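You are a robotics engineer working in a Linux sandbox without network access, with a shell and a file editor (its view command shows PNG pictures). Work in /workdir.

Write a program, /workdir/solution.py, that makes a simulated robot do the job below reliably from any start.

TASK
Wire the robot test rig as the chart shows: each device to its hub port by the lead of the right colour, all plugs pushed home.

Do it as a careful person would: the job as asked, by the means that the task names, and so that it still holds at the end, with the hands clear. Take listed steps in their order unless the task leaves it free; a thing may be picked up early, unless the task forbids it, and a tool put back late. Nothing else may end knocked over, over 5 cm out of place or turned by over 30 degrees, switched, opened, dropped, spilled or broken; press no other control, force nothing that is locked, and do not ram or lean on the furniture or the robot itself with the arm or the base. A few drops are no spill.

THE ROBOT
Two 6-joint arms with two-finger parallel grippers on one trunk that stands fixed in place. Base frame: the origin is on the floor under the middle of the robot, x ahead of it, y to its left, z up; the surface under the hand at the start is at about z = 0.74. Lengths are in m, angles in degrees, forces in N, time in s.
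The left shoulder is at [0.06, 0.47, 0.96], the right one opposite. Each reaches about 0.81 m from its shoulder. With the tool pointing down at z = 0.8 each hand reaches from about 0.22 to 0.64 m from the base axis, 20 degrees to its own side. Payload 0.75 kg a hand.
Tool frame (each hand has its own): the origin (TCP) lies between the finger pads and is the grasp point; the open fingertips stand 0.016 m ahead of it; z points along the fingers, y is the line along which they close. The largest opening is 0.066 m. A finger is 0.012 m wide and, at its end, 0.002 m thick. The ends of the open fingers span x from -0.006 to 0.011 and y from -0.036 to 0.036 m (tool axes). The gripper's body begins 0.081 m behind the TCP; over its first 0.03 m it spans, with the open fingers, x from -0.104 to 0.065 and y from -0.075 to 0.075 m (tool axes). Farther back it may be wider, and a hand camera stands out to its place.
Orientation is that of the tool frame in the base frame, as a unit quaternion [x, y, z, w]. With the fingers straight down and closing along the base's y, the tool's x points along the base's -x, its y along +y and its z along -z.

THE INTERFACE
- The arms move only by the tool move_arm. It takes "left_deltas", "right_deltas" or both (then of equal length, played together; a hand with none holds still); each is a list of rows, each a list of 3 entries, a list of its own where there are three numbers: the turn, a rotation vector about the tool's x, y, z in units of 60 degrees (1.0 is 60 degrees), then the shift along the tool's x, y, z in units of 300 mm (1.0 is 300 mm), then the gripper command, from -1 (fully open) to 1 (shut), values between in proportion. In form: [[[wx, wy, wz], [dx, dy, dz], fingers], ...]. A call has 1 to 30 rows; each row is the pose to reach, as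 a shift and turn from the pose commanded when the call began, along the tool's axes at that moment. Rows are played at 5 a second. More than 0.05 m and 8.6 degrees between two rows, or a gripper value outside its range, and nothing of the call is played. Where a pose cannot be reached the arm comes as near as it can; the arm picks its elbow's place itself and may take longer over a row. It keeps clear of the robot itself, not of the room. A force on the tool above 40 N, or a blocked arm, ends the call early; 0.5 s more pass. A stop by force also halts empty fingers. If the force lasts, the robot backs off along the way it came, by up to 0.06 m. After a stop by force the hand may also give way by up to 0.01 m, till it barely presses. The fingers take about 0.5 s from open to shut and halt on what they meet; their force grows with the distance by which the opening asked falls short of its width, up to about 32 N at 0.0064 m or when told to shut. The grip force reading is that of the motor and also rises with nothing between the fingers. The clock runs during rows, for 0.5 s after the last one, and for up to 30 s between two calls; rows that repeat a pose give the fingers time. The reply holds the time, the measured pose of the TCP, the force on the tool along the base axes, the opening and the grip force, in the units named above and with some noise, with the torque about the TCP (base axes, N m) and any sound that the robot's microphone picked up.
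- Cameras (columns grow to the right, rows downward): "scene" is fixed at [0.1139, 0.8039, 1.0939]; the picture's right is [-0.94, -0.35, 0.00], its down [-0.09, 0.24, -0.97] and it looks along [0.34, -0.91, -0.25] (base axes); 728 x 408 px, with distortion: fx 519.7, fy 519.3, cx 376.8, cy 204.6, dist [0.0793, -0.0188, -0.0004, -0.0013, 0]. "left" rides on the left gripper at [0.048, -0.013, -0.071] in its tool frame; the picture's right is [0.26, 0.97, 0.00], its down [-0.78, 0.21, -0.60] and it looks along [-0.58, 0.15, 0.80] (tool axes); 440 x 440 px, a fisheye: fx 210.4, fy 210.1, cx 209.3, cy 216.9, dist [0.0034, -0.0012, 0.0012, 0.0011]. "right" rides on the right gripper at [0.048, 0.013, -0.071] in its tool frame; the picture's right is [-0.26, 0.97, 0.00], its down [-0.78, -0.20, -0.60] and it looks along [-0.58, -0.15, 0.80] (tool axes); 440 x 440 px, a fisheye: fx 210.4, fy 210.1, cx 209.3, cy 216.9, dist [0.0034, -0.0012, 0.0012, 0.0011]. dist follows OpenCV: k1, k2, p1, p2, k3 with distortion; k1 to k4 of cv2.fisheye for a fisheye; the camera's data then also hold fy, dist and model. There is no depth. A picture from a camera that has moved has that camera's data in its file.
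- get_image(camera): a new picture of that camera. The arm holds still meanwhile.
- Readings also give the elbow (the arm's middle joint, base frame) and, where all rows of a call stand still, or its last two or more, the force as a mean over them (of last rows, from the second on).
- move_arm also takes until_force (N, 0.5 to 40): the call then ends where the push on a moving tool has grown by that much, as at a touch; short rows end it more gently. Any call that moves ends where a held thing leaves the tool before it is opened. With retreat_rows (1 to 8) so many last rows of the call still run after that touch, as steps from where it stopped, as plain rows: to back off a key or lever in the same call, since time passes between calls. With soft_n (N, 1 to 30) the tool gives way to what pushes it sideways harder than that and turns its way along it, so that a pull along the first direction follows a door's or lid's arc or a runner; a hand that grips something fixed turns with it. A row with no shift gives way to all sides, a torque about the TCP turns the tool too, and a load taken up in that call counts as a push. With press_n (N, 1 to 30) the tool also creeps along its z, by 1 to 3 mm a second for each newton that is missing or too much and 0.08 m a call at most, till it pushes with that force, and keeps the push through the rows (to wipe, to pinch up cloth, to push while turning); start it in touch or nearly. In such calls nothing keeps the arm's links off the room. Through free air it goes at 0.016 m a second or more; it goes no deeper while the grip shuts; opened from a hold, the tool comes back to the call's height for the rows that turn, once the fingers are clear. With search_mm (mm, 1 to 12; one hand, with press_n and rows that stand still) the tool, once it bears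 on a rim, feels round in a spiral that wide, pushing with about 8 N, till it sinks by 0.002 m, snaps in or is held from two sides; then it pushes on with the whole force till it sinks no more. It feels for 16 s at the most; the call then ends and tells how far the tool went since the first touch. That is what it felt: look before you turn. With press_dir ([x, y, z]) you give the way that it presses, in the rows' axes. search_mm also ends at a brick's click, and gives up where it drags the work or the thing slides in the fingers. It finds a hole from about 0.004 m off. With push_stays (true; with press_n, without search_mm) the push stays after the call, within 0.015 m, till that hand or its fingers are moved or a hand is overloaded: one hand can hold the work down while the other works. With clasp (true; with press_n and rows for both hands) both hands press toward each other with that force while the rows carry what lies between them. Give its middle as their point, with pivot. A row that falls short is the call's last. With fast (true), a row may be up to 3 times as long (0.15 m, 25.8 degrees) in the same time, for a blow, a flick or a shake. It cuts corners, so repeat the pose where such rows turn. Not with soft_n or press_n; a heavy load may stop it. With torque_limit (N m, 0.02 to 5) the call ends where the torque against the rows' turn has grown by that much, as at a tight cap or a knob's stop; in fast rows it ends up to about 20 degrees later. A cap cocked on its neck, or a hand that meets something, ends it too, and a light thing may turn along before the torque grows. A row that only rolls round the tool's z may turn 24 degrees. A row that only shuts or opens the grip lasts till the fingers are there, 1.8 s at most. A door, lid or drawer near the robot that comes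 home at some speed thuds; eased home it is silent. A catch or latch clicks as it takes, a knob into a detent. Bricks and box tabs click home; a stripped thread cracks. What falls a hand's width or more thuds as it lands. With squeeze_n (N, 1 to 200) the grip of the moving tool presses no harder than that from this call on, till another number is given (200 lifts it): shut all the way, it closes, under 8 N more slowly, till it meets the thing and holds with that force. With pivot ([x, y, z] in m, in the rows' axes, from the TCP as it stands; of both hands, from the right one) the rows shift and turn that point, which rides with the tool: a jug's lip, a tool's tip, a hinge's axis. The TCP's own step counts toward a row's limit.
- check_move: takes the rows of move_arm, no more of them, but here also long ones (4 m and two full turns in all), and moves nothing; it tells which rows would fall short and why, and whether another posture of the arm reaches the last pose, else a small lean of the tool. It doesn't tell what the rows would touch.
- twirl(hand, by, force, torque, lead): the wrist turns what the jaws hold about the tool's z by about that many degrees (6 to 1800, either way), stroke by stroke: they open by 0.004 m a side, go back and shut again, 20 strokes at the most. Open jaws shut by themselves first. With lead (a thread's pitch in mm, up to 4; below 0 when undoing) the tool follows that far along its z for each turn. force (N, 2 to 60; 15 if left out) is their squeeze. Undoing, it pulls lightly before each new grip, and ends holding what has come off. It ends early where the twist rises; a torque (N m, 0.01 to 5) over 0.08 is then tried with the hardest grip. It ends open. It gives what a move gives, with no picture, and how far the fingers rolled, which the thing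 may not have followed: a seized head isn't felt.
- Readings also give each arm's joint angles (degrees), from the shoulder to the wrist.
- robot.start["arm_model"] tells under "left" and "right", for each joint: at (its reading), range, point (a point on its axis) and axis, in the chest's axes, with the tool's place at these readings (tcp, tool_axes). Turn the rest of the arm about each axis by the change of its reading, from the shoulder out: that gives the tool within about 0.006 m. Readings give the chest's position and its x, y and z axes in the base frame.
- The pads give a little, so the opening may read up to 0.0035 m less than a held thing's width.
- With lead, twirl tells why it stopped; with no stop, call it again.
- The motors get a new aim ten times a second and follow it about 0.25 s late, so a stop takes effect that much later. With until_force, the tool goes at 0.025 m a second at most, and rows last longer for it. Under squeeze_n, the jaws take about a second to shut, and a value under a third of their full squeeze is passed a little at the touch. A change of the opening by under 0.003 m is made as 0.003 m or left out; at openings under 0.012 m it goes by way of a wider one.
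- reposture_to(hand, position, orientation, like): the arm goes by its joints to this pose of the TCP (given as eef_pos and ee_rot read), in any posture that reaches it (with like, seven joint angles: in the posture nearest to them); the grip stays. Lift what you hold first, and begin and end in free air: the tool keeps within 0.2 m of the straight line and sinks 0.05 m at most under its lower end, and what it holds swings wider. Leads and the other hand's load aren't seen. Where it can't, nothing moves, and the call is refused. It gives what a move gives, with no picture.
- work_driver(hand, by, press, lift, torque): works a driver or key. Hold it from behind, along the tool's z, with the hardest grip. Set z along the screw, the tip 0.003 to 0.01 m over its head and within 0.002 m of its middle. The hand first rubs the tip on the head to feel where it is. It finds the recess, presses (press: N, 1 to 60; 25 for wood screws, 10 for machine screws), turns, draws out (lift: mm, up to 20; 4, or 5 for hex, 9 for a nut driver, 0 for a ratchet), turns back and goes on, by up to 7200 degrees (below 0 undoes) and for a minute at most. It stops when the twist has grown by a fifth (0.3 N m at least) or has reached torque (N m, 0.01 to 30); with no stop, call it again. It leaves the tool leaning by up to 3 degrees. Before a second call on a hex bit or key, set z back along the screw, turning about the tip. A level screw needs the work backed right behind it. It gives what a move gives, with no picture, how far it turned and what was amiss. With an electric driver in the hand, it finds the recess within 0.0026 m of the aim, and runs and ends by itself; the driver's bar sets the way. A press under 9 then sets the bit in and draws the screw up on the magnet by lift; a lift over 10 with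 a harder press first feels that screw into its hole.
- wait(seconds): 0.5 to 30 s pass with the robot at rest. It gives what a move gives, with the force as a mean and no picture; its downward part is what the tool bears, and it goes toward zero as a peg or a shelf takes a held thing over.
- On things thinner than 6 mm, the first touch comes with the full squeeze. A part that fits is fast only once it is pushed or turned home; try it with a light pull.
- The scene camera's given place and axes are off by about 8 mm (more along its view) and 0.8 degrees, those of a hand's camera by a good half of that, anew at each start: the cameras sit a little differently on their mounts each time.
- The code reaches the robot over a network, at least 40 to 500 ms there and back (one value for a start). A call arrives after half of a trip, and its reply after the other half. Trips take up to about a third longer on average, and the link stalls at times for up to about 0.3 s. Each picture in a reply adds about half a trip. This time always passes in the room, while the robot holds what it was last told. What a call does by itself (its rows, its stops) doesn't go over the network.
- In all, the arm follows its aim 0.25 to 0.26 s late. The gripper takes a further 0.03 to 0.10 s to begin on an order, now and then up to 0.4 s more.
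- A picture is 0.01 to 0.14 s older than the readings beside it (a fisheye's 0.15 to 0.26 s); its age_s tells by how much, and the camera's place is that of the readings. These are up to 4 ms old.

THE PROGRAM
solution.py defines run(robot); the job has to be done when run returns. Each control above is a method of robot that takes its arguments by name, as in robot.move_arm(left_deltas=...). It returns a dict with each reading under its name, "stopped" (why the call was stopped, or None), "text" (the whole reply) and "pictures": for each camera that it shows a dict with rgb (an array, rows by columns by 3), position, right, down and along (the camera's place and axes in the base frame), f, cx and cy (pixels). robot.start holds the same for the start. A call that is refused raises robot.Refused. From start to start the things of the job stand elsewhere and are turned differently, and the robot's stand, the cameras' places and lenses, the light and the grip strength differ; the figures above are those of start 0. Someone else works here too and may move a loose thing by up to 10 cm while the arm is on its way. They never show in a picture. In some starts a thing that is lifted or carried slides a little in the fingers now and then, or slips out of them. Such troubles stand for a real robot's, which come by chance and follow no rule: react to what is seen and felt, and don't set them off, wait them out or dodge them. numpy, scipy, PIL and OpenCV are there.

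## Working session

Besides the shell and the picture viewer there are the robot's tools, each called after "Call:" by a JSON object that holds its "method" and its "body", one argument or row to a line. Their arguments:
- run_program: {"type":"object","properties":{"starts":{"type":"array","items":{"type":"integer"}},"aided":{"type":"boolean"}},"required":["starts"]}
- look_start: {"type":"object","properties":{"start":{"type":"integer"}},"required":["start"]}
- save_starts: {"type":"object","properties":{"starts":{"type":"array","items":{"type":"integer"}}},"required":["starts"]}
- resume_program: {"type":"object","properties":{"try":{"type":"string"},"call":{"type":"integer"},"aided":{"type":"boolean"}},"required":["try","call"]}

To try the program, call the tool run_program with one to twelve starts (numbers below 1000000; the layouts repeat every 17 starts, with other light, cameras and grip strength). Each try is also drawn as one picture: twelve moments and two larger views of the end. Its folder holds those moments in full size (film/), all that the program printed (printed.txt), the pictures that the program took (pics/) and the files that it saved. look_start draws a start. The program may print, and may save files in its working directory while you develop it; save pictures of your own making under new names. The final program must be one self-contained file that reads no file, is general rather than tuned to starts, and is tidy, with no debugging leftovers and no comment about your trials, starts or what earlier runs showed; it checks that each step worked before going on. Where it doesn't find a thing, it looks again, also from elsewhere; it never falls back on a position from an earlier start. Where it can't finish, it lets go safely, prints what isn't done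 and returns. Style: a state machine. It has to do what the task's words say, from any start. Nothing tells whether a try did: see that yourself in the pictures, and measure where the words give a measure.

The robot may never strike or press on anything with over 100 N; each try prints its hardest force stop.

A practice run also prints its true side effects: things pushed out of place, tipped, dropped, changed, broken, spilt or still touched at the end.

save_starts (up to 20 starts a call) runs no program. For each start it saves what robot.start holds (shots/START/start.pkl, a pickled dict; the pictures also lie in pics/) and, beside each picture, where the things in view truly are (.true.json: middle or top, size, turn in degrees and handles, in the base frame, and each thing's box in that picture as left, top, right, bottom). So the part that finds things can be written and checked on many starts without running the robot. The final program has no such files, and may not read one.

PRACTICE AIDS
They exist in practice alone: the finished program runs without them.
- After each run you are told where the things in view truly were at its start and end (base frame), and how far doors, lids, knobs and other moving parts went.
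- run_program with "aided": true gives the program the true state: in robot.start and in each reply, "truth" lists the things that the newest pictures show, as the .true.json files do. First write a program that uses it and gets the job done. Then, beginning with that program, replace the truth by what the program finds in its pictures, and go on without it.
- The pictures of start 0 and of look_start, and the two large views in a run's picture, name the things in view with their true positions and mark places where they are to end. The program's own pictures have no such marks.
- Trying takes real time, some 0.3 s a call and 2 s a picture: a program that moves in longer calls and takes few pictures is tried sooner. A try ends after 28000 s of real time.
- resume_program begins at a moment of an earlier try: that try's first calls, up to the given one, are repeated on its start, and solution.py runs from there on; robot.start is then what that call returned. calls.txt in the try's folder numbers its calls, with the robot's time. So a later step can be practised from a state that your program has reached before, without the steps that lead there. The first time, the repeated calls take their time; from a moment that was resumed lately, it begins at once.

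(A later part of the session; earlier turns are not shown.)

```bash
cd /workdir/dev; cat parts/c_arm.py
```

```text
# ---------------------------------------------------------------------------------- the arms

JOINTS = [0, 1, 3, 4, 5, 6]
FULL_OPENING = 66 * MM


class Chain:
    """An arm's joints as the robot describes them."""

    def __init__(self, start, side):
        model, chest = start["arm_model"][side], np.array(start["chest position"])
        self.at = np.radians(model["at"])[JOINTS]
        self.range = np.radians(model["range"])[JOINTS]
        self.points = np.array(model["point"])[JOINTS] + chest
        self.axes = unit(np.array(model["axis"])[JOINTS])
        self.tool = pose(model["tcp"] + chest, Rotation.from_matrix(np.array(model["tool_axes"]).T).as_rotvec())

    def forward(self, angles):
        """The tool's pose, and a point on each joint's axis with its direction."""
        frame, points, axes = np.eye(4), [], []
        for point, axis, turn in zip(self.points, self.axes, angles - self.at):
            points.append(apply(frame, point))
            axes.append(frame[:3, :3] @ axis)
            frame = frame @ turn_about(point, axis * turn)
        return frame @ self.tool, np.array(points), np.array(axes)

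    def solve(self, target, angles):
        """The angles next to those given that reach the target, and whether they do."""
        for _ in range(25):
            tool, points, axes = self.forward(angles)
            miss = np.r_[target[:3, 3] - tool[:3, 3], cv2.Rodrigues(target[:3, :3] @ tool[:3, :3].T)[0].ravel()]
            if np.abs(miss).max() < 2e-5:
                return angles, True
            slopes = np.vstack([np.cross(axes, tool[:3, 3] - points).T, axes.T])
            step = np.linalg.solve(slopes.T @ slopes + 1e-5 * np.eye(6), slopes.T @ miss)
            angles = angles + step / max(1, np.abs(step).max() / 0.3)
        return angles, False

    def ease(self, angles):
        """How far the joints are from their limits, from a stretched elbow and from a straight wrist."""
        return min((angles - self.range[:, 0]).min(), (self.range[:, 1] - angles).min(), angles[2] - 25 * DEG, angles[4] - 4 * DEG)

    def nudge(self, angles, by):
        """How the tool moves, in the base frame, when the joints turn on by so much."""
        return self.forward(angles + by)[0] @ inv(self.forward(angles)[0])

    def levers(self, angles):
        """The lever of the hand's weight about each joint."""
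        tool, points, axes = self.forward(angles)
        return (np.cross(apply(tool, [0, 0, -0.11]) - points, [0, 0, -1]) * axes).sum(1)


class Fingers:
    """The fingers' shape in the hand's frame, y counted outward from the pad."""

    EDGES = np.array([[(6.3, 0.1, 16), (0, 0.1, 16)], [(-3.4, 0.5, 12), (-22.5, 5.8, -40)],
                      [(8.4, 3.4, 13), (15.9, 20.1, -25)]]) * MM
    COUNTS = (6, 24, 20)
    SOLIDS = [np.array(solid) * MM for solid in (
        [(7.8, 0, 16), (-2, 0, 16), (7.8, 2.2, 16), (-28, 7, -54), (18, 6, -38), (18, 27, -38), (18, 6, -60)],
        [(-28, 7, -54), (-22, 7, -74), (18, 6, -38), (18, 28, -38), (26, 7, -45), (26, 30, -45), (27, 7, -56),
         (27, 30, -56), (17, 7, -74), (17, 31, -74)])]

    BLOCKS = [((-104, 65), (-75, 75), (-81, -111)), ((30, 70), (-32, 32), (-62, -95))]

    @staticmethod
    def placed(points, opening, sign):
        return (points + [0, opening / 2, 0]) * [1, sign, 1]

    @classmethod
    def hull(cls, opening):
        """Points all over the fingers, the gripper's body and the camera."""
        solids = [cls.placed(solid, opening, sign) for solid in cls.SOLIDS for sign in (1, -1)]
        solids += [np.array(list(itertools.product(*sides))) * MM for sides in cls.BLOCKS]
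        return np.vstack([np.linspace(*pair, 9) for solid in solids for pair in itertools.combinations(solid, 2)])

    @classmethod
    def outline(cls, opening):
        """Points on the fingers' outline, its direction, a point further inside for each, and their edge's number."""
        rows = []
        for sign, (edge, ((first, last), count)) in itertools.product((1, -1), enumerate(zip(cls.EDGES, cls.COUNTS))):
            for point in np.linspace(first, last, count):
                inner = np.array([2 * MM, 1.5 * MM + (16 * MM - point[2]) / 4, point[2] - MM])
                rows.append((cls.placed(point, opening, sign), unit(last - first) * [1, sign, 1],
                             cls.placed(inner, opening, sign), 2 * edge + (sign > 0)))
        return [np.array(column) for column in zip(*rows)]

    @classmethod
    def locate(cls, views, guess):
        """Fits the hand's pose as seen from its camera to pictures, each given with its opening."""
        outlines = [cls.outline(opening) for _, opening in views]

        def outward(picture, outline, frame):
            pixels, normals = picture.normals(outline[0], outline[1], frame)
            return pixels, normals * np.sign(((pixels - picture.project(outline[2], frame)) * normals).sum(1))[:, None]

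        def contrast(frame):
            total = 0
            for (picture, _), outline in zip(views, outlines):
                pixels, normals = outward(picture, outline, frame)
                inside, outside = (sample(picture.rgb, pixels + offset * normals)[:, 1] for offset in (-3.5, 3.5))
                total += (np.clip((outside - inside) / 50, 0, 1) * (inside < 80)).sum()
            return total

        def measure(frame, reach):
            found = []
            for number, ((picture, _), outline) in enumerate(zip(views, outlines)):
                pixels, normals = outward(picture, outline, frame)
                pixels, seen = picture.find_edges(pixels, normals, reach, lambda inside, outside: (
                    (inside.max(-1) < 85) * np.clip((outside[..., 1] - inside[..., 1] - 25) / 50, 0, 1)))
                found.append((outline[0][seen], pixels[seen], normals[seen], outline[3][seen] + 10 * number))
            return [np.concatenate(column) for column in zip(*found)]

        across = np.arange(-9, 10, 1.5) * MM
        guess = max((shifted(guess, shift) for shift in itertools.product(across, across, across[::2] * 1.5)), key=contrast)
        return Fit(views[0][0], guess, spread(5 * MM, 0.4 * DEG), measure, (6, 4, 3, 2))

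    @classmethod
    def mask(cls, picture, hand, opening):
        """Marks in the picture what the fingers, the gripper's body and the lens's rim hide."""
        rows, columns = picture.clear.shape
        grid = np.stack(np.meshgrid(np.arange(columns, dtype=float), np.arange(rows, dtype=float)), axis=-1)
        hidden = (np.linalg.norm(grid - picture.centre, axis=-1) > 1.08 * picture.focal[0]).astype(np.uint8)
        hidden[picture.rays(grid) @ hand[:3, 2] < 0.03] = 1
        for sign, solid in itertools.product((1, -1), cls.SOLIDS):
            corners = apply(hand, cls.placed(solid, opening, sign))
            flat = corners @ hand[:3, :3] @ np.array([[0.6, 0, -0.8], [0, 1, 0], [0.8, 0, 0.6]])
            ring = corners[cv2.convexHull((flat[:, :2] / np.abs(flat[:, 2:])).astype(np.float32), returnPoints=False).ravel()]
            border = np.linspace(ring, np.roll(ring, -1, axis=0), 6, axis=1).reshape(-1, 3)
            cv2.fillPoly(hidden, [picture.pixels(border).round().astype(np.int32)], 1)
        picture.clear = 2 - hidden - cv2.dilate(hidden, cv2.getStructuringElement(cv2.MORPH_ELLIPSE, (9, 9)))


class Calibration:
    """Where the rig stands and how the arms' readings err, estimated from the views of the rig.

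    The values are the rig's x, y, z and yaw, then for each arm its joints' offsets, their sag under
    the hand's weight, and the error of the camera's mount. Each view also has some play of its own.
    """

    ARM = np.r_[np.array([1.5, 2, 2, 3, 3, 3]) * DEG, np.array([0.01, 3, 3, 4, 3, 0.01]) * DEG,
                2.5 * MM, 2.5 * MM, 4.5 * MM, [0.4 * DEG] * 3]
    PRIOR = np.diag(np.r_[25 * MM, 25 * MM, 2 * MM, 4 * DEG, ARM, ARM] ** -2.0)
    PLAY = spread(1.0 * MM, 0.2 * DEG)

    def __init__(self, rig):
        self.guess = np.r_[rig[:3, 3], heading(rig), np.zeros(2 * len(self.ARM))]
        self.values, self.information, self.views = self.guess.copy(), self.PRIOR, []

    def rig(self, values=None):
        values = self.values if values is None else values
        return pose(values[:3], (0, 0, values[3]))

    def camera(self, arm, angles, read, values=None):
        """The true pose of an arm's camera that is read at `read`."""
        own = (self.values if values is None else values)[4:].reshape(2, -1)[int(arm.sign < 0)]
        return arm.chain.nudge(angles, own[:6] + own[6:12] * arm.chain.levers(angles)) @ read @ from_six(own[12:])

    def seen(self, arm, angles, read, values):
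        """The rig's pose as the camera should see it."""
        return inv(self.camera(arm, angles, read, values)) @ self.rig(values)

    def observe(self, arm, picture, model, empty, learn=True):
        """Finds the rig in a picture, sets the picture's pose by it and learns from it. Returns the fit or None."""
        view = arm, picture.angles, picture.read
        frame = self.seen(*view, self.values)
        slopes = np.stack([to_six(inv(frame) @ self.seen(*view, self.values + step)) / 1e-6
                           for step in 1e-6 * np.eye(len(self.values))], axis=1)
        hand = inv(frame) @ arm.hand
        play = np.stack([to_six(hand @ from_six(step) @ inv(hand)) / 1e-6 for step in 1e-6 * np.eye(6)], axis=1)
        play = play @ self.PLAY @ play.T
        covariance = slopes @ np.linalg.solve(self.information, slopes.T) + 4 * play
        fit = model.locate(picture, frame, covariance, empty)
        if fit and learn:
            self.views.append((view, fit.frame, fit.information, fit.pull, slopes, play))
            self.adjust()
        picture.pose = self.rig() @ inv(fit.frame if fit else frame)
        return fit

    def adjust(self):
        """Fits the values to all views, trusting those less that disagree with the rest."""
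        for first in (True, False, False):
            information, pull = self.PRIOR, self.PRIOR @ (self.values - self.guess)
            for view, frame, own_information, own_pull, slopes, play in self.views:
                miss = to_six(inv(frame) @ self.seen(*view, self.values))
                soften = np.linalg.inv(np.eye(6) + own_information @ play)
                trust = 1 if first else min(1, 15 / max(miss @ soften @ own_information @ miss, 1))
                information = information + trust * slopes.T @ soften @ own_information @ slopes
                pull = pull + trust * slopes.T @ soften @ (own_information @ miss + own_pull)
            self.values, self.information = self.values - np.linalg.solve(information, pull), information


class Arm:
    """One arm, moved in terms of where its fingers truly are, with its joints' friction allowed for."""

    SLACK = np.array([0.11, 0.0, 0.35, 0.08, 0.1, 0.08]) * DEG
    TURNING = np.array([0.04, 0.07, 0.15, 0.2, 0.2, 0.2]) * DEG
    MOST_LAG = np.r_[[10 * MM] * 3, [2 * DEG] * 3]
    COMPLIANCE = np.array([0.32, 0.16, 0.16, 0.65, 0.36, 3.0]) * DEG

    def __init__(self, robot, side, calibration):
        self.robot, self.side, self.sign, self.calibration = robot, side, SIDES[side], calibration
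        self.chain = Chain(robot.start, side)
        self.take(robot.start)
        self.command = self.read
        self.mount = inv(self.read) @ Picture(robot.start["pictures"][side]).read
        self.hand = inv(self.mount)
        self.opening = self.width
        self.way, self.lag = np.ones(6), np.eye(4)
        self.popped = False
        self.anchor = np.eye(4)
        self.park = hand_pose((0.3, self.sign * 0.42, 0.96))
        self.rest = self.chain.solve(hand_pose((0.36, self.sign * 0.25, 0.86)), self.angles)[0]

    def take(self, reply):
        """Keeps a reply's readings."""
        self.reply = reply
        self.read = pose(reply[self.side + "_eef_pos"], Rotation.from_quat(reply[self.side + "_ee_rot"]).as_rotvec())
        self.angles = self.chain.solve(self.read, np.radians(reply[self.side + "_joint angles"])[JOINTS])[0]
        self.force = np.array(reply[self.side + "_contact_force"])
        self.width = reply[self.side + "_gripper_width"]

    def heard(self, sound):
        return sound in str(self.reply.get("heard"))

    def true_pose(self, angles, read):
        return self.anchor @ self.calibration.camera(self, angles, read @ self.mount) @ self.hand

    @property
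    def pose(self):
        return self.true_pose(self.angles, self.read)

    def reading_for(self, target, angles):
        """The reading and joint angles at which the hand is truly at the target, and whether it gets there."""
        read, reached = target, False
        for _ in range(3):
            read = target @ inv(self.true_pose(angles, read)) @ read
            angles, reached = self.chain.solve(read, angles)
        return read, angles, reached

    def play(self, commands, hold=0, **options):
        """Plays commanded poses as rows. Returns why the robot stopped early, or None."""
        commands = list(commands) + [commands[-1]] * hold
        grip = float(np.clip(1 - 2 * self.opening / FULL_OPENING, -1, 1))
        for first in range(0, len(commands), 30):
            rows = [to_six(inv(self.command) @ command) for command in commands[first:first + 30]]
            rows = [[(row[3:] / (60 * DEG)).tolist(), (row[:3] / 0.3).tolist(), grip] for row in rows]
            self.take(self.robot.move_arm(**{self.side + "_deltas": rows}, **options))
            self.command = commands[first + len(rows) - 1]
            self.popped |= self.heard("pop")
            if self.reply["stopped"]:
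                self.command = self.read
                return self.reply["stopped"]
        return None

    @staticmethod
    def between(start, end, step, angle=7 * DEG):
        """Poses from after `start` to `end`, at most `step` and `angle` apart."""
        turn = to_six(end @ inv(start))[3:]
        count = int(max(1, np.ceil(np.linalg.norm(end[:3, 3] - start[:3, 3]) / step), np.ceil(np.linalg.norm(turn) / angle)))
        out = [pose(turn=turn * part) @ start for part in np.arange(1, count + 1) / count]
        for frame, position in zip(out, np.linspace(start[:3, 3], end[:3, 3], count + 1)[1:]):
            frame[:3, 3] = position
        return out

    def friction(self, angles, way):
        """By how much each joint's aim has to lead it for it to move that way."""
        shoulder = 0.8 if way[1] > 0 else 0.2 - 2.9 * abs(self.chain.levers(angles)[1])
        return way * self.SLACK + np.eye(6)[1] * shoulder * DEG

    def move(self, *targets, step=30 * MM, hold=1, force=None, point=(0, 0, 0)):
        """Moves the hand through the targets. Returns why the robot stopped early, or None.

        With `force`, the soft joints are wound up so that the hand presses with it at its `point`.
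        """
        commands, last, angles = [], self.pose, self.angles
        furthest = angles
        for target in targets:
            for frame in self.between(last, target, step):
                read, angles, _ = self.reading_for(frame, angles)
                if force is None:
                    self.way = np.where((furthest - angles) * self.way > self.TURNING, -self.way, self.way)
                    furthest = np.where((angles - furthest) * self.way > 0, angles, furthest)
                lead = self.friction(angles, self.way)
                if force is not None:
                    _, points, axes = self.chain.forward(angles)
                    lead = lead + self.COMPLIANCE * (np.cross(axes, apply(read, point) - points) @ force)
                commands.append(self.chain.nudge(angles, lead) @ read @ self.lag)
            last = target
        stopped = self.play(self.spaced(commands), hold)
        if force is None and not stopped:
            lag = to_six(inv(self.chain.nudge(self.angles, self.friction(self.angles, self.way)) @ self.read) @ self.command)
            self.lag = from_six(np.clip(lag, -self.MOST_LAG, self.MOST_LAG))
        return stopped

    def resume(self):
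        """Takes up the command anew from where the hand is, after a row that the arm couldn't follow."""
        self.lag = np.eye(4)
        self.command = self.chain.nudge(self.angles, self.friction(self.angles, self.way)) @ self.read

    def within_reach(self, target):
        """The target, or the nearest pose towards the shoulder that the arm reaches with ease."""
        inward = unit((self.chain.points[0] - target[:3, 3]) * [1, 1, 0])
        for pull in np.arange(0, 0.3, 0.015):
            eased = turn_about(target[:3, 3] + pull * inward, np.cross([0, 0, 1], inward) * min(4 * pull, 15 * DEG)) @ shifted(target, pull * inward)
            if self.reach([eased], self.rest)[1] > 8 * DEG:
                return eased
        return self.park

    def reach(self, targets, angles):
        """The joint angles after going through the targets from `angles`, and the least ease on the way."""
        last, least = self.chain.forward(angles)[0], np.inf
        for target in targets:
            read = target @ inv(self.true_pose(angles, last)) @ last
            for frame in self.between(last, read, 80 * MM, 25 * DEG):
                angles, reached = self.chain.solve(frame, angles)
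                least = min(least, self.chain.ease(angles) if reached else -np.inf)
                if least < 0:
                    return angles, least
            last = read
        return angles, least

    def spaced(self, commands):
        """The commands with rows put in where two lie too far apart."""
        out = [self.command]
        for command in commands:
            change = to_six(inv(out[-1]) @ command)
            close = np.linalg.norm(change[:3]) < 48 * MM and np.linalg.norm(change[3:]) < 8.3 * DEG
            out += [command] if close else self.between(out[-1], command, 45 * MM)
        return out[1:]

    def grip(self, opening, hold=2, squeeze=200):
        self.opening = opening
        return self.play([self.command], hold, squeeze_n=squeeze)

    def look(self):
        """A picture from this hand, with the fingers masked and the pose that the calibration gives."""
        picture = Picture(self.robot.get_image(camera=self.side)["pictures"][self.side])
        picture.angles = self.angles
        self.read = picture.read @ inv(self.mount)
        picture.pose = self.calibration.camera(self, picture.angles, picture.read)
        Fingers.mask(picture, self.hand, self.width)
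        return picture


def hand_pose(position, yaw=0.0, pitch=0.0):
    """The hand pointing down, then pitched so that its fingers point ahead, then turned by yaw."""
    return pose(position, (0, 0, yaw)) @ pose(turn=(0, np.pi - pitch, 0))
```

```bash
cd /workdir/dev; cat parts/b_zplug.py parts/b_rig.py
```

```text
# ---------------------------------------------------------------------------------- the plugs

HUES = {"red": (-5, 13.5), "orange": (18, 9.5), "yellow": (39.5, 16), "blue": (228, 20)}
COLOURS = (*HUES, "white", "black")


def saturation(rgb):
    return np.ptp(rgb, axis=-1) / (rgb.max(-1) + 15)


def share(colour, rgb):
    """How surely each of the colours seen is that of this lead, from 0 to 1.

    Hues are taken with the table as grey, so that they hold where a lead's edge blurs into it.
    """
    if colour in HUES:
        middle, half = HUES[colour]
        relative = rgb * (TABLE_RGB.mean() / TABLE_RGB)
        red, green, blue = np.moveaxis(relative, -1, 0)
        off = np.abs(wrap(np.arctan2(3 ** 0.5 * (green - blue), 2 * red - green - blue) - middle * DEG)) / DEG
        return ramp(off, half + 2, half - 2) * ramp(np.minimum(saturation(rgb), saturation(relative)), 0.17, 0.28)
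    red, green, blue = np.moveaxis(rgb, -1, 0)
    grey = ramp((green - (red + blue) / 2) / (green + 15), 0.125, 0.06) * ramp(saturation(rgb), 0.27, 0.17)
    return grey * (ramp(rgb.max(-1), 42, 62) if colour == "white" else ramp(rgb.max(-1), 145, 110))


def cluttered(picture, pixels, colours=COLOURS):
    """Whether these pixels show a lead of one of the colours."""
    rgb = sample(picture.smooth, pixels)
    return picture.shows(pixels) & (np.max([share(colour, rgb) for colour in colours], axis=0) > 0.6)


class PlugModel:
    """The plug of one lead: a rounded box with a strain relief behind and a metal tip in front."""

    HALF, ROUND, TAIL = np.array([13, 7, 7]) * MM, 2 * MM, 25 * MM
    PINS = ("white", "orange")
    LYING = spread((4 * MM, 4 * MM, 0.5 * MM), (1.5 * DEG, 1.5 * DEG, 10 * DEG))
    HELD = spread((2 * MM, 0.3 * MM, 0.5 * MM), (0.3 * DEG, 0.7 * DEG, 0.4 * DEG))
    SEATED = spread((3 * MM, 0.7 * MM, 0.3 * MM), (8 * DEG, 1 * DEG, 2 * DEG))
    NEARBY = np.array([pose((x * MM, y * MM, 0), (0, 0, yaw * DEG))
                       for x in range(-8, 9, 2) for y in range(-4, 5, 2) for yaw in range(-15, 16, 6)])

    def __init__(self, colour):
        self.colour = colour
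        self.length, self.radius = (14 * MM, 1.75 * MM) if colour in self.PINS else (10 * MM, 2.75 * MM)
        self.tip = np.array([self.HALF[0] + self.length, 0, 0])
        inner, rods = self.HALF - self.ROUND, []
        for axis, first, second in itertools.product(range(3), (-1, 1), (-1, 1)):
            ends = inner * np.roll([[-1, first, second], [1, first, second]], axis, axis=1)
            rods.append((ends, (self.ROUND, self.ROUND), 11 if axis == 0 else 8, False))
        rods.append((np.outer([-14 * MM, MM - self.TAIL], [1, 0, 0]), (3.9 * MM, 2.8 * MM), 6, False))
        rods.append((np.outer([14 * MM, self.tip[0] - MM], [1, 0, 0]), (self.radius, self.radius), 7, True))
        rows = [(point, unit(ends[1] - ends[0]), sign * radius, metal, 2 * rod + (sign > 0))
                for rod, (ends, radii, count, metal) in enumerate(rods) for sign in (-1, 1)
                for point, radius in zip(np.linspace(*ends, count), np.linspace(*radii, count))]
        self.spine, self.along, self.offset, self.metal, self.groups = (np.array(column) for column in zip(*rows))

    def shown_at(self, picture, points):
        """How surely the picture has this lead's colour at points in the camera's frame."""
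        pixels = picture.pixels(points)
        return share(self.colour, sample(picture.rgb, pixels)) * picture.shows(pixels)

    def stands_out(self, inside, outside):
        """How surely colours just inside the outline are the plug's. Black mirrors the table, so darkness counts too."""
        own = share(self.colour, inside)
        if self.colour != "black":
            return own
        return np.maximum(own, ramp(inside[..., 1] / (outside[..., 1] + 1), 0.75, 0.55) * ramp(saturation(inside), 0.35, 0.25))

    def gap(self, points):
        """How far points lie outside the plug."""
        body = np.linalg.norm(np.maximum(np.abs(points) - self.HALF + self.ROUND, 0), axis=-1) - self.ROUND
        x = points[..., 0]
        radius = np.where(x > 0, self.radius, np.interp(x, (-self.TAIL, -self.HALF[0]), (2.7 * MM, 4 * MM)))
        core = np.maximum(np.hypot(points[..., 1], points[..., 2]) - radius, np.maximum(x - self.tip[0], -self.TAIL - x))
        return np.minimum(body, core)

    def passes(self, frame, points):
        """By how much the camera's lines of sight through these points of the plug's frame miss the plug."""
        rays = unit(points - inv(frame)[:3, 3])
        return self.gap(points[..., None, :] + np.arange(-30, 31, 1.5)[:, None] * MM * rays[..., None, :]).min(-1)

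    def outline(self, frame):
        """The points of the silhouette as seen from the camera, the way out from each, and their numbers."""
        outward = unit(np.cross(self.along, self.spine - inv(frame)[:3, 3])) * np.sign(self.offset)[:, None]
        points = self.spine + outward * np.abs(self.offset)[:, None]
        free = np.flatnonzero(self.passes(frame, points + 0.3 * MM * outward) > 0)
        return points[free], outward[free], free

    def edges(self, picture, frame, reach):
        """The silhouette's points and where the picture has them."""
        points, outward, used = self.outline(frame)
        pixels, normals = picture.normals(points, self.along[used], frame)
        normals = normals * np.sign(((picture.project(points + MM * outward, frame) - pixels) * normals).sum(1))[:, None]
        metal = self.metal[used, None]

        def rate(inside, outside):
            if self.colour == "black":
                coloured = self.stands_out(inside, outside) * ramp(outside[..., 1] - inside[..., 1], 5, 30)
            else:
                coloured = np.maximum(share(self.colour, inside) - share(self.colour, outside), 0)
            return np.where(metal, 0.3 * ramp(np.ptp(inside, axis=-1), 45, 25), coloured)

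        found, seen = picture.find_edges(pixels, normals, reach, rate)
        seen &= picture.shows(found, margin=False) & (~metal[:, 0] | (reach <= 2))
        return points[seen], found[seen], normals[seen], self.groups[used][seen]

    def probes(self, frame):
        """Points that should show the plug's colour; then their neighbours outside and the tip, which should not."""
        points, outward, used = self.outline(frame)
        metal = self.metal[used]
        return (points - 1.5 * MM * outward)[~metal], np.vstack([(points + 2 * MM * outward)[~metal], points[metal]])

    def compare(self, picture, inside, outside):
        """At probes in the camera's frame: how much of the plug shows, how well its colour fills it, how much spills."""
        pixels = picture.pixels(inside)
        shown = picture.shows(pixels)
        own = self.stands_out(sample(picture.rgb, pixels), sample(picture.rgb, picture.pixels(outside[..., :shown.shape[-1], :])))
        return shown.mean(-1), (own * shown).sum(-1) / np.maximum(shown.sum(-1), 10), self.shown_at(picture, outside).mean(-1)

    def best_of(self, picture, frame):
        """The pose near this one at which the picture looks most like a plug, and how much (1 at best)."""
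        frames = frame @ self.NEARBY
        probes = (points @ frames[:, :3, :3].swapaxes(1, 2) + frames[:, None, :3, 3] for points in self.probes(frame))
        shown, filled, spilt = self.compare(picture, *probes)
        scores = (filled - spilt) * np.sqrt(shown)
        return frames[scores.argmax()], scores.max()

    def fit(self, picture, guess, covariance, reaches=(4, 3, 2)):
        """Fits the plug's pose as seen from the camera. Returns the fit, or None where no such plug shows."""
        fit = Fit(picture, guess, covariance, lambda frame, reach: self.edges(picture, frame, reach), reaches)
        fit.shown, filled, spilt = self.compare(picture, *(apply(fit.frame, points) for points in self.probes(fit.frame)))
        fit.likeness = filled - spilt
        fit.outlined = fit.agreeing.sum() / max(picture.shows(picture.project(self.outline(fit.frame)[0], fit.frame)).sum(), 1)
        return fit if fit.agreeing.sum() >= 10 and filled > 0.55 else None

    def missing(self, picture, frame):
        """Whether the picture shows the place of a plug at that pose well, and no such plug there."""
        shown = picture.shows(picture.project(self.probes(frame)[0], frame)).all()
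        return shown and np.linalg.norm(frame[:3, 3]) < 0.28 and self.best_of(picture, frame)[1] < 0.3

    def trace(self, picture, frame, steps):
        """Poses along the cord as far as it shows, 8 mm apart, each with its x towards the plug."""
        turns = np.arange(-36, 37, 4) * DEG
        ahead = np.stack([apply(pose(turn=(0, 0, turn)), np.outer([-5, -9, -13, -17], [MM, 0, 0])) for turn in turns])
        frames = [frame @ pose((-self.TAIL, 0, -3 * MM))]
        while len(frames) <= steps:
            scores = self.shown_at(picture, apply(frames[-1], ahead)).mean(1)
            if scores.max() < 0.2:
                break
            turn = np.average(turns, weights=scores ** 4 * (np.abs(turns - turns[scores.argmax()]) < 15 * DEG))
            frames.append(frames[-1] @ pose(turn=(0, 0, turn)) @ pose((-8 * MM, 0, 0)))
        return frames[1:]

    def covered(self, picture, frame):
        """Whether another lead's cord lies across the plug's body."""
        top = np.linspace(self.HALF * [-0.8, 0, 1], self.HALF * [0.8, 0, 1], 21)
        others = [colour for colour in (COLOURS if self.colour in HUES else HUES) if colour != self.colour]
        pixels = picture.project(top, frame)
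        return (cluttered(picture, pixels, others) & ~cluttered(picture, pixels, [self.colour])).sum() >= 4

    def room(self, picture, frame, hold):
        """How far the table is bare to the left and to the right of a hold on the lead, up to 20 mm."""
        across = np.arange(5, 21) * MM
        points = np.stack(np.meshgrid(np.arange(-6, 7, 3) * MM, np.outer([1, -1], across), [0]), axis=-1).reshape(2, len(across), -1, 3)
        points = apply(inv(frame) @ hold, points) * [1, 1, 0] - [0, 0, 3 * MM]
        taken = (cluttered(picture, picture.project(points, frame)) & (self.passes(frame, points) > 2 * MM)).any(-1)
        return np.where(taken, across, across[-1]).min(1)

    def blobs(self, picture, rig):
        """The middles of the patches of this colour on the table that are too thick for a cord."""
        grain = 1.5 * MM
        ahead, aside = np.arange(-0.29, 0.12, grain) + rig[0, 3], np.arange(-0.3, 0.3, grain) + picture.pose[1, 3]
        ground = np.stack(np.meshgrid(ahead, aside, [rig[2, 3] + self.HALF[2]], indexing="ij"), axis=-1)[:, :, 0]
        local = apply(inv(rig), ground)
        free = ((local[..., 0] < 0) | (np.abs(local[..., 1]) > 0.39)) & (np.abs(local[..., 1]) < 0.63) & picture.overlooks(ground)
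        pixels, own = picture.project(ground[free], inv(picture.pose)), np.zeros(free.shape, np.uint8)
        own[free] = picture.shows(pixels) & (share(self.colour, sample(picture.smooth, pixels)) > 0.5)
        depth = cv2.distanceTransform(cv2.morphologyEx(own, cv2.MORPH_CLOSE, np.ones((4, 4))), cv2.DIST_L2, 5) * grain
        smooth = cv2.GaussianBlur(depth, (0, 0), 2)
        thick = (depth > (5 * MM if self.colour in HUES else 4 * MM)) & (depth < 17 * MM)
        peaks = thick & (smooth == cv2.dilate(smooth, np.ones((9, 9))))
        return ground[peaks][np.argsort(-smooth[peaks])[:8]]

    def on_bare_table(self, picture, frame):
        """Whether table shows round the plug, and a grey one is as much lighter or darker than it as it should be."""
        around = sample(picture.rgb, picture.project(self.probes(frame)[1] * [1.1, 1.3, 1], frame))
        table = (around[:, 1] > 1.06 * around[:, [0, 2]].max(-1)).mean()
        if self.colour in HUES:
            return table > 0.2
        top = sample(picture.rgb, picture.project(self.HALF * [0, 0, 1], frame))
        return table > 0.4 and (top.mean() > 0.85 * np.percentile(around.mean(-1), 75)) == (self.colour == "white")

    def on_table(self, picture, rig):
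        """The fits of all such plugs that the picture shows lying before the rig, each with its `pose` in the room."""
        found = []
        for middle in self.blobs(picture, rig):
            trials = [self.best_of(picture, inv(picture.pose) @ pose(middle, (0, 0, yaw))) for yaw in np.arange(0, 360, 30) * DEG]
            best = int(np.argmax([score for _, score in trials]))
            fits = [self.fit(picture, trials[turn % 12][0], self.LYING) for turn in (best, best + 6)]
            scores = [fit.likeness + fit.outlined + 0.15 * len(self.trace(picture, fit.frame, 3)) if fit else 0.8 for fit in fits]
            fit = fits[int(np.argmax(scores))]
            if fit and fit.shown > 0.7 and fit.likeness + fit.outlined > 1.05 and self.on_bare_table(picture, fit.frame):
                fit.pose = picture.pose @ fit.frame
                fit.quality = fit.likeness * fit.outlined * fit.shown * min(np.ptp(scores), 0.4) / np.linalg.norm(fit.frame[:3, 3])
                found.append(fit)
        return distinct(sorted(found, key=lambda fit: -fit.quality), 12 * MM)


def distinct(sightings, gap):
    """The sightings without those that lie within the gap of an earlier one."""
    kept = []
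    for sighting in sightings:
        if all(distance(sighting.pose, other.pose) > gap for other in kept):
            kept.append(sighting)
    return kept


class TableMap:
    """Where on the table something lies, as the hand cameras last saw it."""

    GRAIN, CORNER = 2 * MM, np.array([0.2, -0.62])

    def __init__(self):
        cells = np.stack(np.meshgrid(np.arange(210), np.arange(620), indexing="ij"), axis=-1)
        self.places = np.dstack([self.CORNER + self.GRAIN * cells, np.full(cells.shape[:2], TABLE_Z + 3 * MM)])
        self.taken = np.zeros(cells.shape[:2], bool)

    def update(self, picture):
        near = picture.overlooks(self.places)
        pixels = picture.project(self.places[near], inv(picture.pose))
        self.taken[near] = np.where(picture.shows(pixels), cluttered(picture, pixels), self.taken[near])

    def clearance(self, points):
        """How far points are from the nearest thing on the table."""
        taken = cv2.morphologyEx(self.taken.astype(np.uint8), cv2.MORPH_OPEN, np.ones((1, 2)))
        taken |= cv2.morphologyEx(self.taken.astype(np.uint8), cv2.MORPH_OPEN, np.ones((2, 1)))
        gaps = cv2.distanceTransform(1 - taken, cv2.DIST_L2, 5) * self.GRAIN
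        return sample(gaps, (points[..., 1::-1] - self.CORNER[::-1]) / self.GRAIN)


# ---------------------------------------------------------------------------------- the rig

SOCKET_Z = 38 * MM
DEVICE_Y = np.array([335, 255, 175, -175, -255, -335]) * MM
PORT_Y = np.array([100, 60, 20, -20, -60, -100]) * MM
SOCKET_Y = np.r_[DEVICE_Y, PORT_Y]
SOCKET_RADIUS = np.array([3, 3, 2, 2, 3, 3] * 2) * MM


class RigModel:
    """The board, the hub and the six devices as coloured boxes, with what stands on top of them."""

    BOXES = np.array([[0, -385 * MM, 0.3 * MM, 81 * MM, 385 * MM, 12.2 * MM],
                      [0, -124 * MM, 12.2 * MM, 62 * MM, 124 * MM, 70 * MM]]
                     + [[0, y - 31 * MM, 12.2 * MM, 62 * MM, y + 31 * MM, 64 * MM] for y in DEVICE_Y])
    COLOURS = np.array([(185, 135, 90), (105, 103, 112), (70, 170, 90), (150, 147, 160), (75, 130, 230),
                        (245, 215, 70), (150, 147, 160), (130, 80, 190)], float)
    SHADES = np.array([(0.45, 0.5, 0.4), (0.42, 0.42, 0.4), (1, 1, 1)])
    TOPPINGS = np.array([[dx * MM, y - dy * MM, 64 * MM, (62 - dx) * MM, y + dy * MM, (64 + height) * MM]
                         for y, (dx, dy, height) in zip(DEVICE_Y, [(3, 28, 18), (14, 17, 45), (12, 25, 26),
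                                                                   (14, 17, 25), (14, 17, 45), (16, 21, 28)])])
    TABLE, UNKNOWN = 3 * len(BOXES), -1

    def __init__(self):
        self.palette = tint(np.vstack([(self.COLOURS[:, None] * self.SHADES).reshape(-1, 3), TABLE_RGB, TABLE_RGB]))
        points, along, groups = [], [], []
        for group, (box, axis, corner) in enumerate(itertools.product(self.BOXES, range(3), range(4))):
            first, second = (axis + 1) % 3, (axis + 2) % 3
            for place in np.arange(box[axis] + 2.5 * MM, box[axis + 3] - 2 * MM, 3 * MM):
                point = np.zeros(3)
                point[[axis, first, second]] = place, box[first + 3 * (corner % 2)], box[second + 3 * (corner // 2)]
                points.append(point)
                along.append(np.eye(3)[axis])
                groups.append(group * 100 + int((place - box[axis]) / 0.07))
        self.points, self.along, self.groups = np.array(points), np.array(along), np.array(groups)

    def surfaces(self, picture, frame, pixels):
        """Which surface each pixel should show, and how far away a box is met."""
        camera = inv(frame)
        rays = picture.rays(pixels) @ camera[:3, :3].T
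        length, box, axis = first_hit(np.vstack([self.BOXES, self.TOPPINGS]), camera[:3, 3], rays)
        ground = camera[:3, 3] + rays * (camera[2, 3] / np.maximum(-rays[:, 2:], 1e-6))
        table = (ground[:, 0] < 0.09) | ((np.abs(ground[:, 1]) > 0.21) & (ground[:, 0] < 0.25))
        return np.where(np.isinf(length), np.where(table, self.TABLE, self.UNKNOWN),
                        np.where(box < len(self.BOXES), 3 * box + axis, self.UNKNOWN)), length

    def search(self, pictures):
        """The place on the table where the rig's colours best match the pictures."""
        points, colours = [], []
        for index, box in enumerate(self.BOXES[1:], 1):
            for y in np.arange(box[1] + 8 * MM, box[4], 15 * MM):
                points += [(0, y, 24 * MM), (0, y, 44 * MM), (8 * MM, y, box[5]), (-15 * MM, y, 0)]
                colours += [3 * index, 3 * index, 3 * index + 2, self.TABLE]
        points, colours = np.array(points), self.palette[colours]
        shifts = np.array(list(itertools.product(np.arange(0.38, 0.72, 0.008), np.arange(-0.24, 0.24, 0.008), [TABLE_Z])))
        tints = [tint(cv2.GaussianBlur(picture.rgb, (0, 0), 2)) for picture in pictures]
        best = (0, None)
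        for yaw in np.arange(-15, 16, 3) * DEG:
            world = apply(pose(turn=(0, 0, yaw)), points) + shifts[:, None]
            score = sum(np.exp(-((sample(image, picture.project(world, inv(picture.pose))) - colours) ** 2).sum(-1) / 0.1)
                        for picture, image in zip(pictures, tints)).mean(1)
            best = max(best, (score.max(), pose(shifts[score.argmax()], (0, 0, yaw))), key=lambda found: found[0])
        return best[1]

    def turn_onto(self, picture, frame):
        """Turns the camera till the rig's colours fall where the picture has them."""
        rows, columns = picture.clear.shape
        grid = np.stack(np.meshgrid(np.arange(0.0, columns, 5), np.arange(0.0, rows, 5)), axis=-1)
        surface = self.surfaces(picture, frame, grid.reshape(-1, 2))[0].reshape(grid.shape[:2])
        on_rig = (surface != self.UNKNOWN) & (surface != self.TABLE)
        used = (cv2.dilate(on_rig.astype(np.uint8), np.ones((7, 7))) > 0) & (surface != self.UNKNOWN)
        rays, colours = picture.rays(grid[used]), self.palette[surface[used]]
        image = tint(cv2.GaussianBlur(picture.rgb, (0, 0), 1.5))

        def match(turn):
            pixels = picture.project(rays, pose(turn=turn))
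            alike = np.exp(-((sample(image, pixels) - colours) ** 2).sum(-1) / 0.06)
            return np.where(picture.shows(pixels), alike, 0.3).sum()

        best = np.zeros(3)
        for step, count in ((2.4 * DEG, 5), (0.8 * DEG, 3)):
            turns = best + step * np.array(list(itertools.product(range(-count, count + 1), repeat=3)))
            best = max(turns, key=match)
        return pose(turn=best) @ frame

    def edges(self, picture, frame, reach):
        """The visible edges between surfaces of different colour, and where the picture has them."""
        used = np.flatnonzero(picture.shows(picture.project(self.points, frame)))
        pixels, normals = picture.normals(self.points[used], self.along[used], frame)
        (before, gap_before), (after, gap_after), (well_before, _), (well_after, _) = (
            self.surfaces(picture, frame, pixels + offset * normals) for offset in (-0.05, 0.05, -3.5, 3.5))
        length = np.linalg.norm(apply(frame, self.points[used]), axis=1)
        good = ((before == well_before) & (after == well_after) & (before != self.UNKNOWN) & (after != self.UNKNOWN)
                & (np.minimum(np.abs(gap_before - length), np.abs(gap_after - length)) < MM)
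                & (np.linalg.norm(self.palette[after] - self.palette[before], axis=1) > 0.15))
        used, pixels, normals = used[good], pixels[good], normals[good]
        expect_before, expect_after = self.palette[before[good], None], self.palette[after[good], None]

        def rate(rgb_before, rgb_after):
            seen_before, seen_after = tint(rgb_before), tint(rgb_after)
            step = seen_after - seen_before
            agree = (step * unit(expect_after - expect_before)).sum(-1) / (np.linalg.norm(step, axis=-1) + 0.03)
            off = np.linalg.norm(seen_before - expect_before, axis=-1) + np.linalg.norm(seen_after - expect_after, axis=-1)
            return (agree > 0.5) * agree * np.exp(-off / 0.6)

        found, seen = picture.find_edges(pixels, normals, reach, rate)
        return self.points[used][seen], found[seen], normals[seen], self.groups[used][seen]

    @staticmethod
    def hole(picture, frame, socket, reach):
        """The pixel of an empty socket's middle, or None where it doesn't show clearly."""
        middle, step = np.array([0, SOCKET_Y[socket], SOCKET_Z]), 0.2 * MM
        eye = inv(frame)[:3, 3] - middle
        grain = np.linalg.norm(eye) / picture.focal[0]
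        if grain > 0.9 * MM or -eye[0] < 0.3 * np.linalg.norm(eye):
            return None
        half, slack = int((SOCKET_RADIUS[socket] + 1.6 * MM) / step), int(reach * grain / step) + 2
        across = np.arange(-half - slack, half + slack + 1) * step
        pixels = picture.project(middle + np.stack(np.meshgrid([0], across, across, indexing="ij"), -1)[0], frame)
        if picture.shows(pixels[slack:-slack, slack:-slack]).mean() < 0.97:
            return None
        radius = np.hypot(*np.meshgrid(across[slack:-slack], across[slack:-slack])) - SOCKET_RADIUS[socket]
        template = np.select([radius < 0, radius < 0.9 * MM], [0.0, 1.0], 0.55 if socket >= len(DEVICE_Y) else 0.9)
        template = cv2.GaussianBlur(template.astype(np.float32), (0, 0), grain / step)
        grey = np.log(sample(picture.rgb, pixels, cv2.INTER_CUBIC).max(-1).clip(0) + 20)
        match = cv2.matchTemplate(grey, template, cv2.TM_CCOEFF_NORMED)
        row, column = np.unravel_index(match.argmax(), match.shape)
        if match.max() < 0.6 or min(row, column) == 0 or max(row, column) == 2 * slack:
            return None
        return pixels[row + half, column + half]

    def locate(self, picture, guess, covariance, empty):
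        """Fits the rig's pose, as seen from the camera, to its edges and to the `empty` sockets, or gives None."""
        def measure(frame, reach):
            found = [self.edges(picture, frame, reach)]
            for socket in empty if reach <= 3 else ():
                pixel = self.hole(picture, frame, socket, reach + 1)
                if pixel is not None:
                    found.append(([[0, SOCKET_Y[socket], SOCKET_Z]] * 16, [pixel] * 16, np.tile(np.eye(2), (8, 1)),
                                  -1 - 4 * socket - np.arange(16) % 4))
            return [np.concatenate(column) for column in zip(*found)]

        def agreeing(fit):
            return fit.agreeing.sum() * (fit.agreeing.sum() > max(30, 0.85 * len(fit.agreeing)))

        fits = [Fit(picture, guess, covariance, measure, (8, 5, 3, 2))]
        if np.trace(covariance[3:, 3:]) > (1.2 * DEG) ** 2 or not agreeing(fits[0]):
            fits.append(Fit(picture, self.turn_onto(picture, guess), covariance, measure, (12, 9, 7, 5, 3, 2)))
        best = max(fits, key=agreeing)
        return best if agreeing(best) else None
```

```bash
cd /workdir/dev; cat parts/a_geometry.py; cat build.sh st.sh resume.py
```

```text
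"""Wire the test rig as its chart shows, with the hand cameras guiding both arms.

Poses are 4x4 matrices, lengths metres. The rig frame has its origin on the table under the middle
of the hub's front face, x into the rig, y to the left and z up. A plug's frame has its origin in
the middle of the plug's body and x towards its tip.
"""
import collections
import itertools
from dataclasses import dataclass

import cv2
import numpy as np
from scipy.spatial.transform import Rotation

MM = 1e-3
DEG = np.pi / 180
TABLE_Z = 0.74
SIDES = {"left": 1, "right": -1}


# ---------------------------------------------------------------------------------- geometry

def pose(position=(0, 0, 0), turn=(0, 0, 0)):
    """The pose with that position and rotation vector."""
    out = np.eye(4)
    out[:3, :3] = cv2.Rodrigues(np.asarray(turn, float))[0]
    out[:3, 3] = position
    return out


def from_six(six):
    return pose(six[:3], six[3:])


def to_six(frame):
    return np.r_[frame[:3, 3], Rotation.from_matrix(frame[:3, :3]).as_rotvec()]


def inv(frame):
    out = np.eye(4)
    out[:3, :3] = frame[:3, :3].T
    out[:3, 3] = -out[:3, :3] @ frame[:3, 3]
    return out


def apply(frame, points):
    return np.asarray(points, float) @ frame[:3, :3].T + frame[:3, 3]


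def turn_about(point, turn):
    out = pose(turn=turn)
    out[:3, 3] = point - out[:3, :3] @ point
    return out


def shifted(frame, shift):
    return pose(shift) @ frame


def distance(first, second):
    return np.linalg.norm(first[:3, 3] - second[:3, 3])


def heading(frame):
    return np.arctan2(frame[1, 0], frame[0, 0])


def wrap(angle):
    return (angle + np.pi) % (2 * np.pi) - np.pi


def unit(vectors):
    return vectors / (np.linalg.norm(vectors, axis=-1, keepdims=True) + 1e-12)


def ramp(value, zero, one):
    return np.clip((value - zero) / (one - zero), 0, 1)


def spread(shift, turn):
    """The covariance of a pose with these standard deviations."""
    return np.diag(np.r_[np.broadcast_to(shift, 3), np.broadcast_to(turn, 3)] ** 2)


def first_hit(boxes, origin, rays):
    """For each ray: the distance to the nearest box (low and high corner), its index and the face's axis."""
    with np.errstate(divide="ignore", invalid="ignore"):
        low, high = (boxes[:, None, :3] - origin) / rays, (boxes[:, None, 3:] - origin) / rays
    enter = np.minimum(low, high)
    near, far = enter.max(-1), np.maximum(low, high).min(-1)
    near = np.where((near < far) & (near > 0), near, np.inf)
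    box, ray = near.argmin(0), np.arange(len(rays))
    return near[box, ray], box, enter[box, ray].argmax(-1)


# ---------------------------------------------------------------------------------- pictures

TABLE_RGB = np.array([150.0, 178.0, 148.0])


def tint(rgb):
    """Colours in a space where hue counts fully and brightness less."""
    log = np.log(np.asarray(rgb, np.float32) + 12)
    return log - 0.6 * log.mean(-1, keepdims=True)


def sample(image, pixels, mode=cv2.INTER_LINEAR):
    """The image's values at an array of (column, row) places."""
    shape = pixels.shape[:-1] + image.shape[2:]
    if pixels.size == 0:
        return np.zeros(shape, image.dtype)
    flat = pixels.reshape(-1, 2).astype(np.float32)
    grid = np.pad(flat, ((0, -len(flat) % 512), (0, 0))).reshape(-1, 512, 2)
    return cv2.remap(image, grid, None, mode).reshape(grid.size // 2, -1)[:len(flat)].reshape(shape)


class Picture:
    """A colour-balanced picture with its lens and the camera pose that the robot read."""

    def __init__(self, data):
        self.focal = np.array([data["f"], data.get("fy", data["f"])])
        self.centre = np.array([data["cx"], data["cy"]])
        self.dist = np.r_[data.get("dist", []), np.zeros(5)]
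        self.fisheye = data.get("model") == "fisheye"
        axes = np.array([data["right"], data["down"], data["along"]]).T
        self.read = pose(data["position"], Rotation.from_matrix(axes).as_rotvec())
        self.pose = self.read
        self.rgb = self.balanced(np.asarray(data["rgb"], np.float32))
        self.smooth = cv2.blur(self.rgb, (3, 3))
        self.clear = np.full(self.rgb.shape[:2], 2, np.uint8)

    @staticmethod
    def balanced(rgb):
        """Scales the channels so that the table, the commonest pale green, gets its usual colour."""
        colours = cv2.blur(rgb, (3, 3))[::3, ::3].reshape(-1, 3)
        colours = colours[colours[:, 1] > 70]
        hue = np.log((colours[:, [0, 2]] + 1) / (colours[:, 1:2] + 1))
        likely = (hue.mean(1) < -0.09) & (hue.min(1) > -0.5) & (hue[:, 0] < -0.03)
        if likely.sum() < 100:
            return rgb
        table = colours[likely & (np.linalg.norm(hue - np.median(hue[likely], axis=0), axis=1) < 0.08)]
        if len(table) < 50:
            return rgb
        table = table[table[:, 1] >= np.percentile(table[:, 1], 40)]
        return (rgb * TABLE_RGB / np.median(table, axis=0)).astype(np.float32)

    def pixels(self, points):
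        """Where points in the camera's frame show."""
        k = self.dist
        if self.fisheye:
            radius = np.hypot(points[..., 0], points[..., 1]) + 1e-12
            angle = np.arctan2(radius, points[..., 2])
            flat = points[..., :2] * (angle * np.polyval([k[3], k[2], k[1], k[0], 1], angle ** 2) / radius)[..., None]
        else:
            flat = np.clip(points[..., :2] / np.maximum(points[..., 2:], 1e-3), -1.2, 1.2)
            flat = flat * np.polyval([k[4], k[1], k[0], 1], (flat ** 2).sum(-1, keepdims=True))
        return flat * self.focal + self.centre

    def rays(self, pixels):
        """The fisheye's lines of sight through these pixels, in its frame."""
        flat, k = (pixels - self.centre) / self.focal, self.dist
        angle = bent = np.linalg.norm(flat, axis=-1, keepdims=True) + 1e-12
        for _ in range(3):
            angle = bent / np.polyval([k[3], k[2], k[1], k[0], 1], angle ** 2)
        return np.concatenate([flat * np.sin(angle) / bent, np.cos(angle)], axis=-1)

    def project(self, points, frame):
        """Where points show whose frame stands at `frame` as seen from the camera."""
        return self.pixels(apply(frame, points))

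    def shows(self, pixels, margin=True):
        """Whether pixels are in view: well clear of the hand, or without margin just clear of it."""
        return sample(self.clear, pixels, cv2.INTER_NEAREST) > int(margin)

    def overlooks(self, places):
        """Whether the camera looks down on places on the table steeply enough to judge them."""
        offsets = self.pose[:3, 3] - places
        return np.linalg.norm(offsets, axis=-1) < 1.6 * offsets[..., 2] + 0.04

    def normals(self, points, along, frame):
        """The pixels of points on edges, and the edges' normals in the picture."""
        pixels = self.project(points, frame)
        return pixels, unit(self.project(points + 1e-4 * along, frame) - pixels)[:, ::-1] * [1, -1]

    def find_edges(self, pixels, normals, reach, rate):
        """Seeks a step along each normal. `rate` tells how well the colours before and after it fit.

        Returns the places found and whether there was one.
        """
        offsets = np.arange(-reach - 2.5, reach + 2.51, 0.5)
        lines = pixels[:, None] + offsets[:, None] * normals[:, None]
        aside = normals[:, None, ::-1] * [1, -1]
        profile = sum(sample(self.rgb, lines + step * aside) for step in (-1, 0, 1)) / 3
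        slope = np.linalg.norm(profile[:, 7:-3] - profile[:, 3:-7], axis=-1)
        peak = np.zeros(slope.shape, bool)
        peak[:, 1:-1] = (slope[:, 1:-1] >= slope[:, :-2]) & (slope[:, 1:-1] > slope[:, 2:]) & (slope[:, 1:-1] > 7)
        offsets = offsets[5:-5]
        score = peak * rate(profile[:, :-10], profile[:, 10:]) * np.minimum(slope / 30, 1)
        score = score * np.exp(-0.5 * (offsets / reach) ** 2)
        row, best = np.arange(len(pixels)), np.clip(score.argmax(1), 1, len(offsets) - 2)
        before, top, after = (slope[row, best + step] for step in (-1, 0, 1))
        offset = offsets[best] + 0.25 * (before - after) / np.minimum(before - 2 * top + after, -1e-6)
        return pixels + offset[:, None] * normals, score[row, best] > 0.025


class Fit:
    """The pose of a model as seen from a camera, fitted to the picture from a guess of known covariance.

    `measure(frame, reach)` gives model points, the pixels and normals found for them, and a group
    number for each: the points of one group share a bias, so together they count little more than one.
    """

    def __init__(self, picture, guess, covariance, measure, reaches):
        prior, self.frame = np.linalg.inv(covariance), guess
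        for reach in reaches:
            self.points, self.pixels, normals, self.groups = measure(self.frame, reach)
            _, group, size = np.unique(self.groups, return_inverse=True, return_counts=True)
            trust = 1 / (0.3 ** 2 + 0.15 ** 2 * size[group])

            def misses(frame):
                return ((picture.project(self.points, frame) - self.pixels) * normals).sum(1)

            for scale in (reach / 2, reach / 3, reach / 4, reach / 4):
                miss = misses(self.frame)
                slopes = np.stack([(misses(self.frame @ from_six(step)) - miss) / 1e-6
                                   for step in 1e-6 * np.eye(6)], axis=1)
                weighed = slopes.T * trust / (1 + (miss / scale) ** 2) ** 2
                self.information = weighed @ slopes
                pull = weighed @ miss + prior @ to_six(inv(guess) @ self.frame)
                self.frame = self.frame @ from_six(-np.linalg.solve(self.information + prior, pull))
            self.misses = misses(self.frame)
        self.pull = weighed @ self.misses
        self.agreeing = np.abs(self.misses) < 0.8
        self.covariance = np.linalg.inv(self.information + prior)
cat /workdir/dev/parts/*.py > /workdir/dev/sol.py
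# brief state log: sh st.sh 018_start23
grep -v '^      tip' /workdir/runs/$1/states.txt | grep -v 'hold True\|room \[20. 20.\] covered False\|^withdraw\|^carry\|^release\|^grasp.*width 1[23]' | cut -c1-105
"""dev: rebuild a Job from the log of an earlier run at call N (a choose boundary)"""
from devjob import *
import replay, devjob
def resumed(robot,run,N,cls=Dev,loose=True):
    L=replay.load(run); rec=Rec(robot); now=robot.start; rec.start=L['start']; j=cls(rec); j.counts=collections.Counter(); rec.n=N
    arms={a.side:a for a in j.arms}; last=None
    for l in L['log']:
        if l['n']>N or 'pose' not in l: continue
        a=arms[l['cam']]; p=replay.pic(l,a); last=l
        if l['tag'] in('survey','approach','release'): j.calibration.observe(a,p,j.model,set(range(12))-set(l['filled']))
    j.filled={k:Plan(j.arms[int(SOCKET_Y[k]<0)],PLUG_GRIPS[0][0],0.,0.) for k in last['filled']}
    for m in L['moves']:
        if m['call']>N: break
        a=arms[m['side']]; a.command,a.way,a.lag=m['cmd'],m['way'],m['lag']; j.arm=a
    for a in j.arms:
        a.take(dict(last['read'],**now) if a.side+'_eef_pos' not in now else now); a.opening=FULL_OPENING
    for l in [l for l in L['log'] if l['n']<=N and l.get('tag') in('survey','release','withdraw','search')][-(40 if loose else 0):]:
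        j.note(replay.logged(l),j.pending())
    j.survey=j.choose
    return j
def go(robot,run,N,cls=Dev,**k):
    t=time.time(); j=resumed(robot,run,N,cls,**k); robot=j.robot
    try: j.run()
    except Exception: say(traceback.format_exc()); print(traceback.format_exc()[-600:])
    finally:
        print('filled',len(j.filled),'real %.0f s'%(time.time()-t),dict(j.counts))
        open('states.txt','w').write('\n'.join(LINES)+'\n'); robot.save(moves=MOVES)
```

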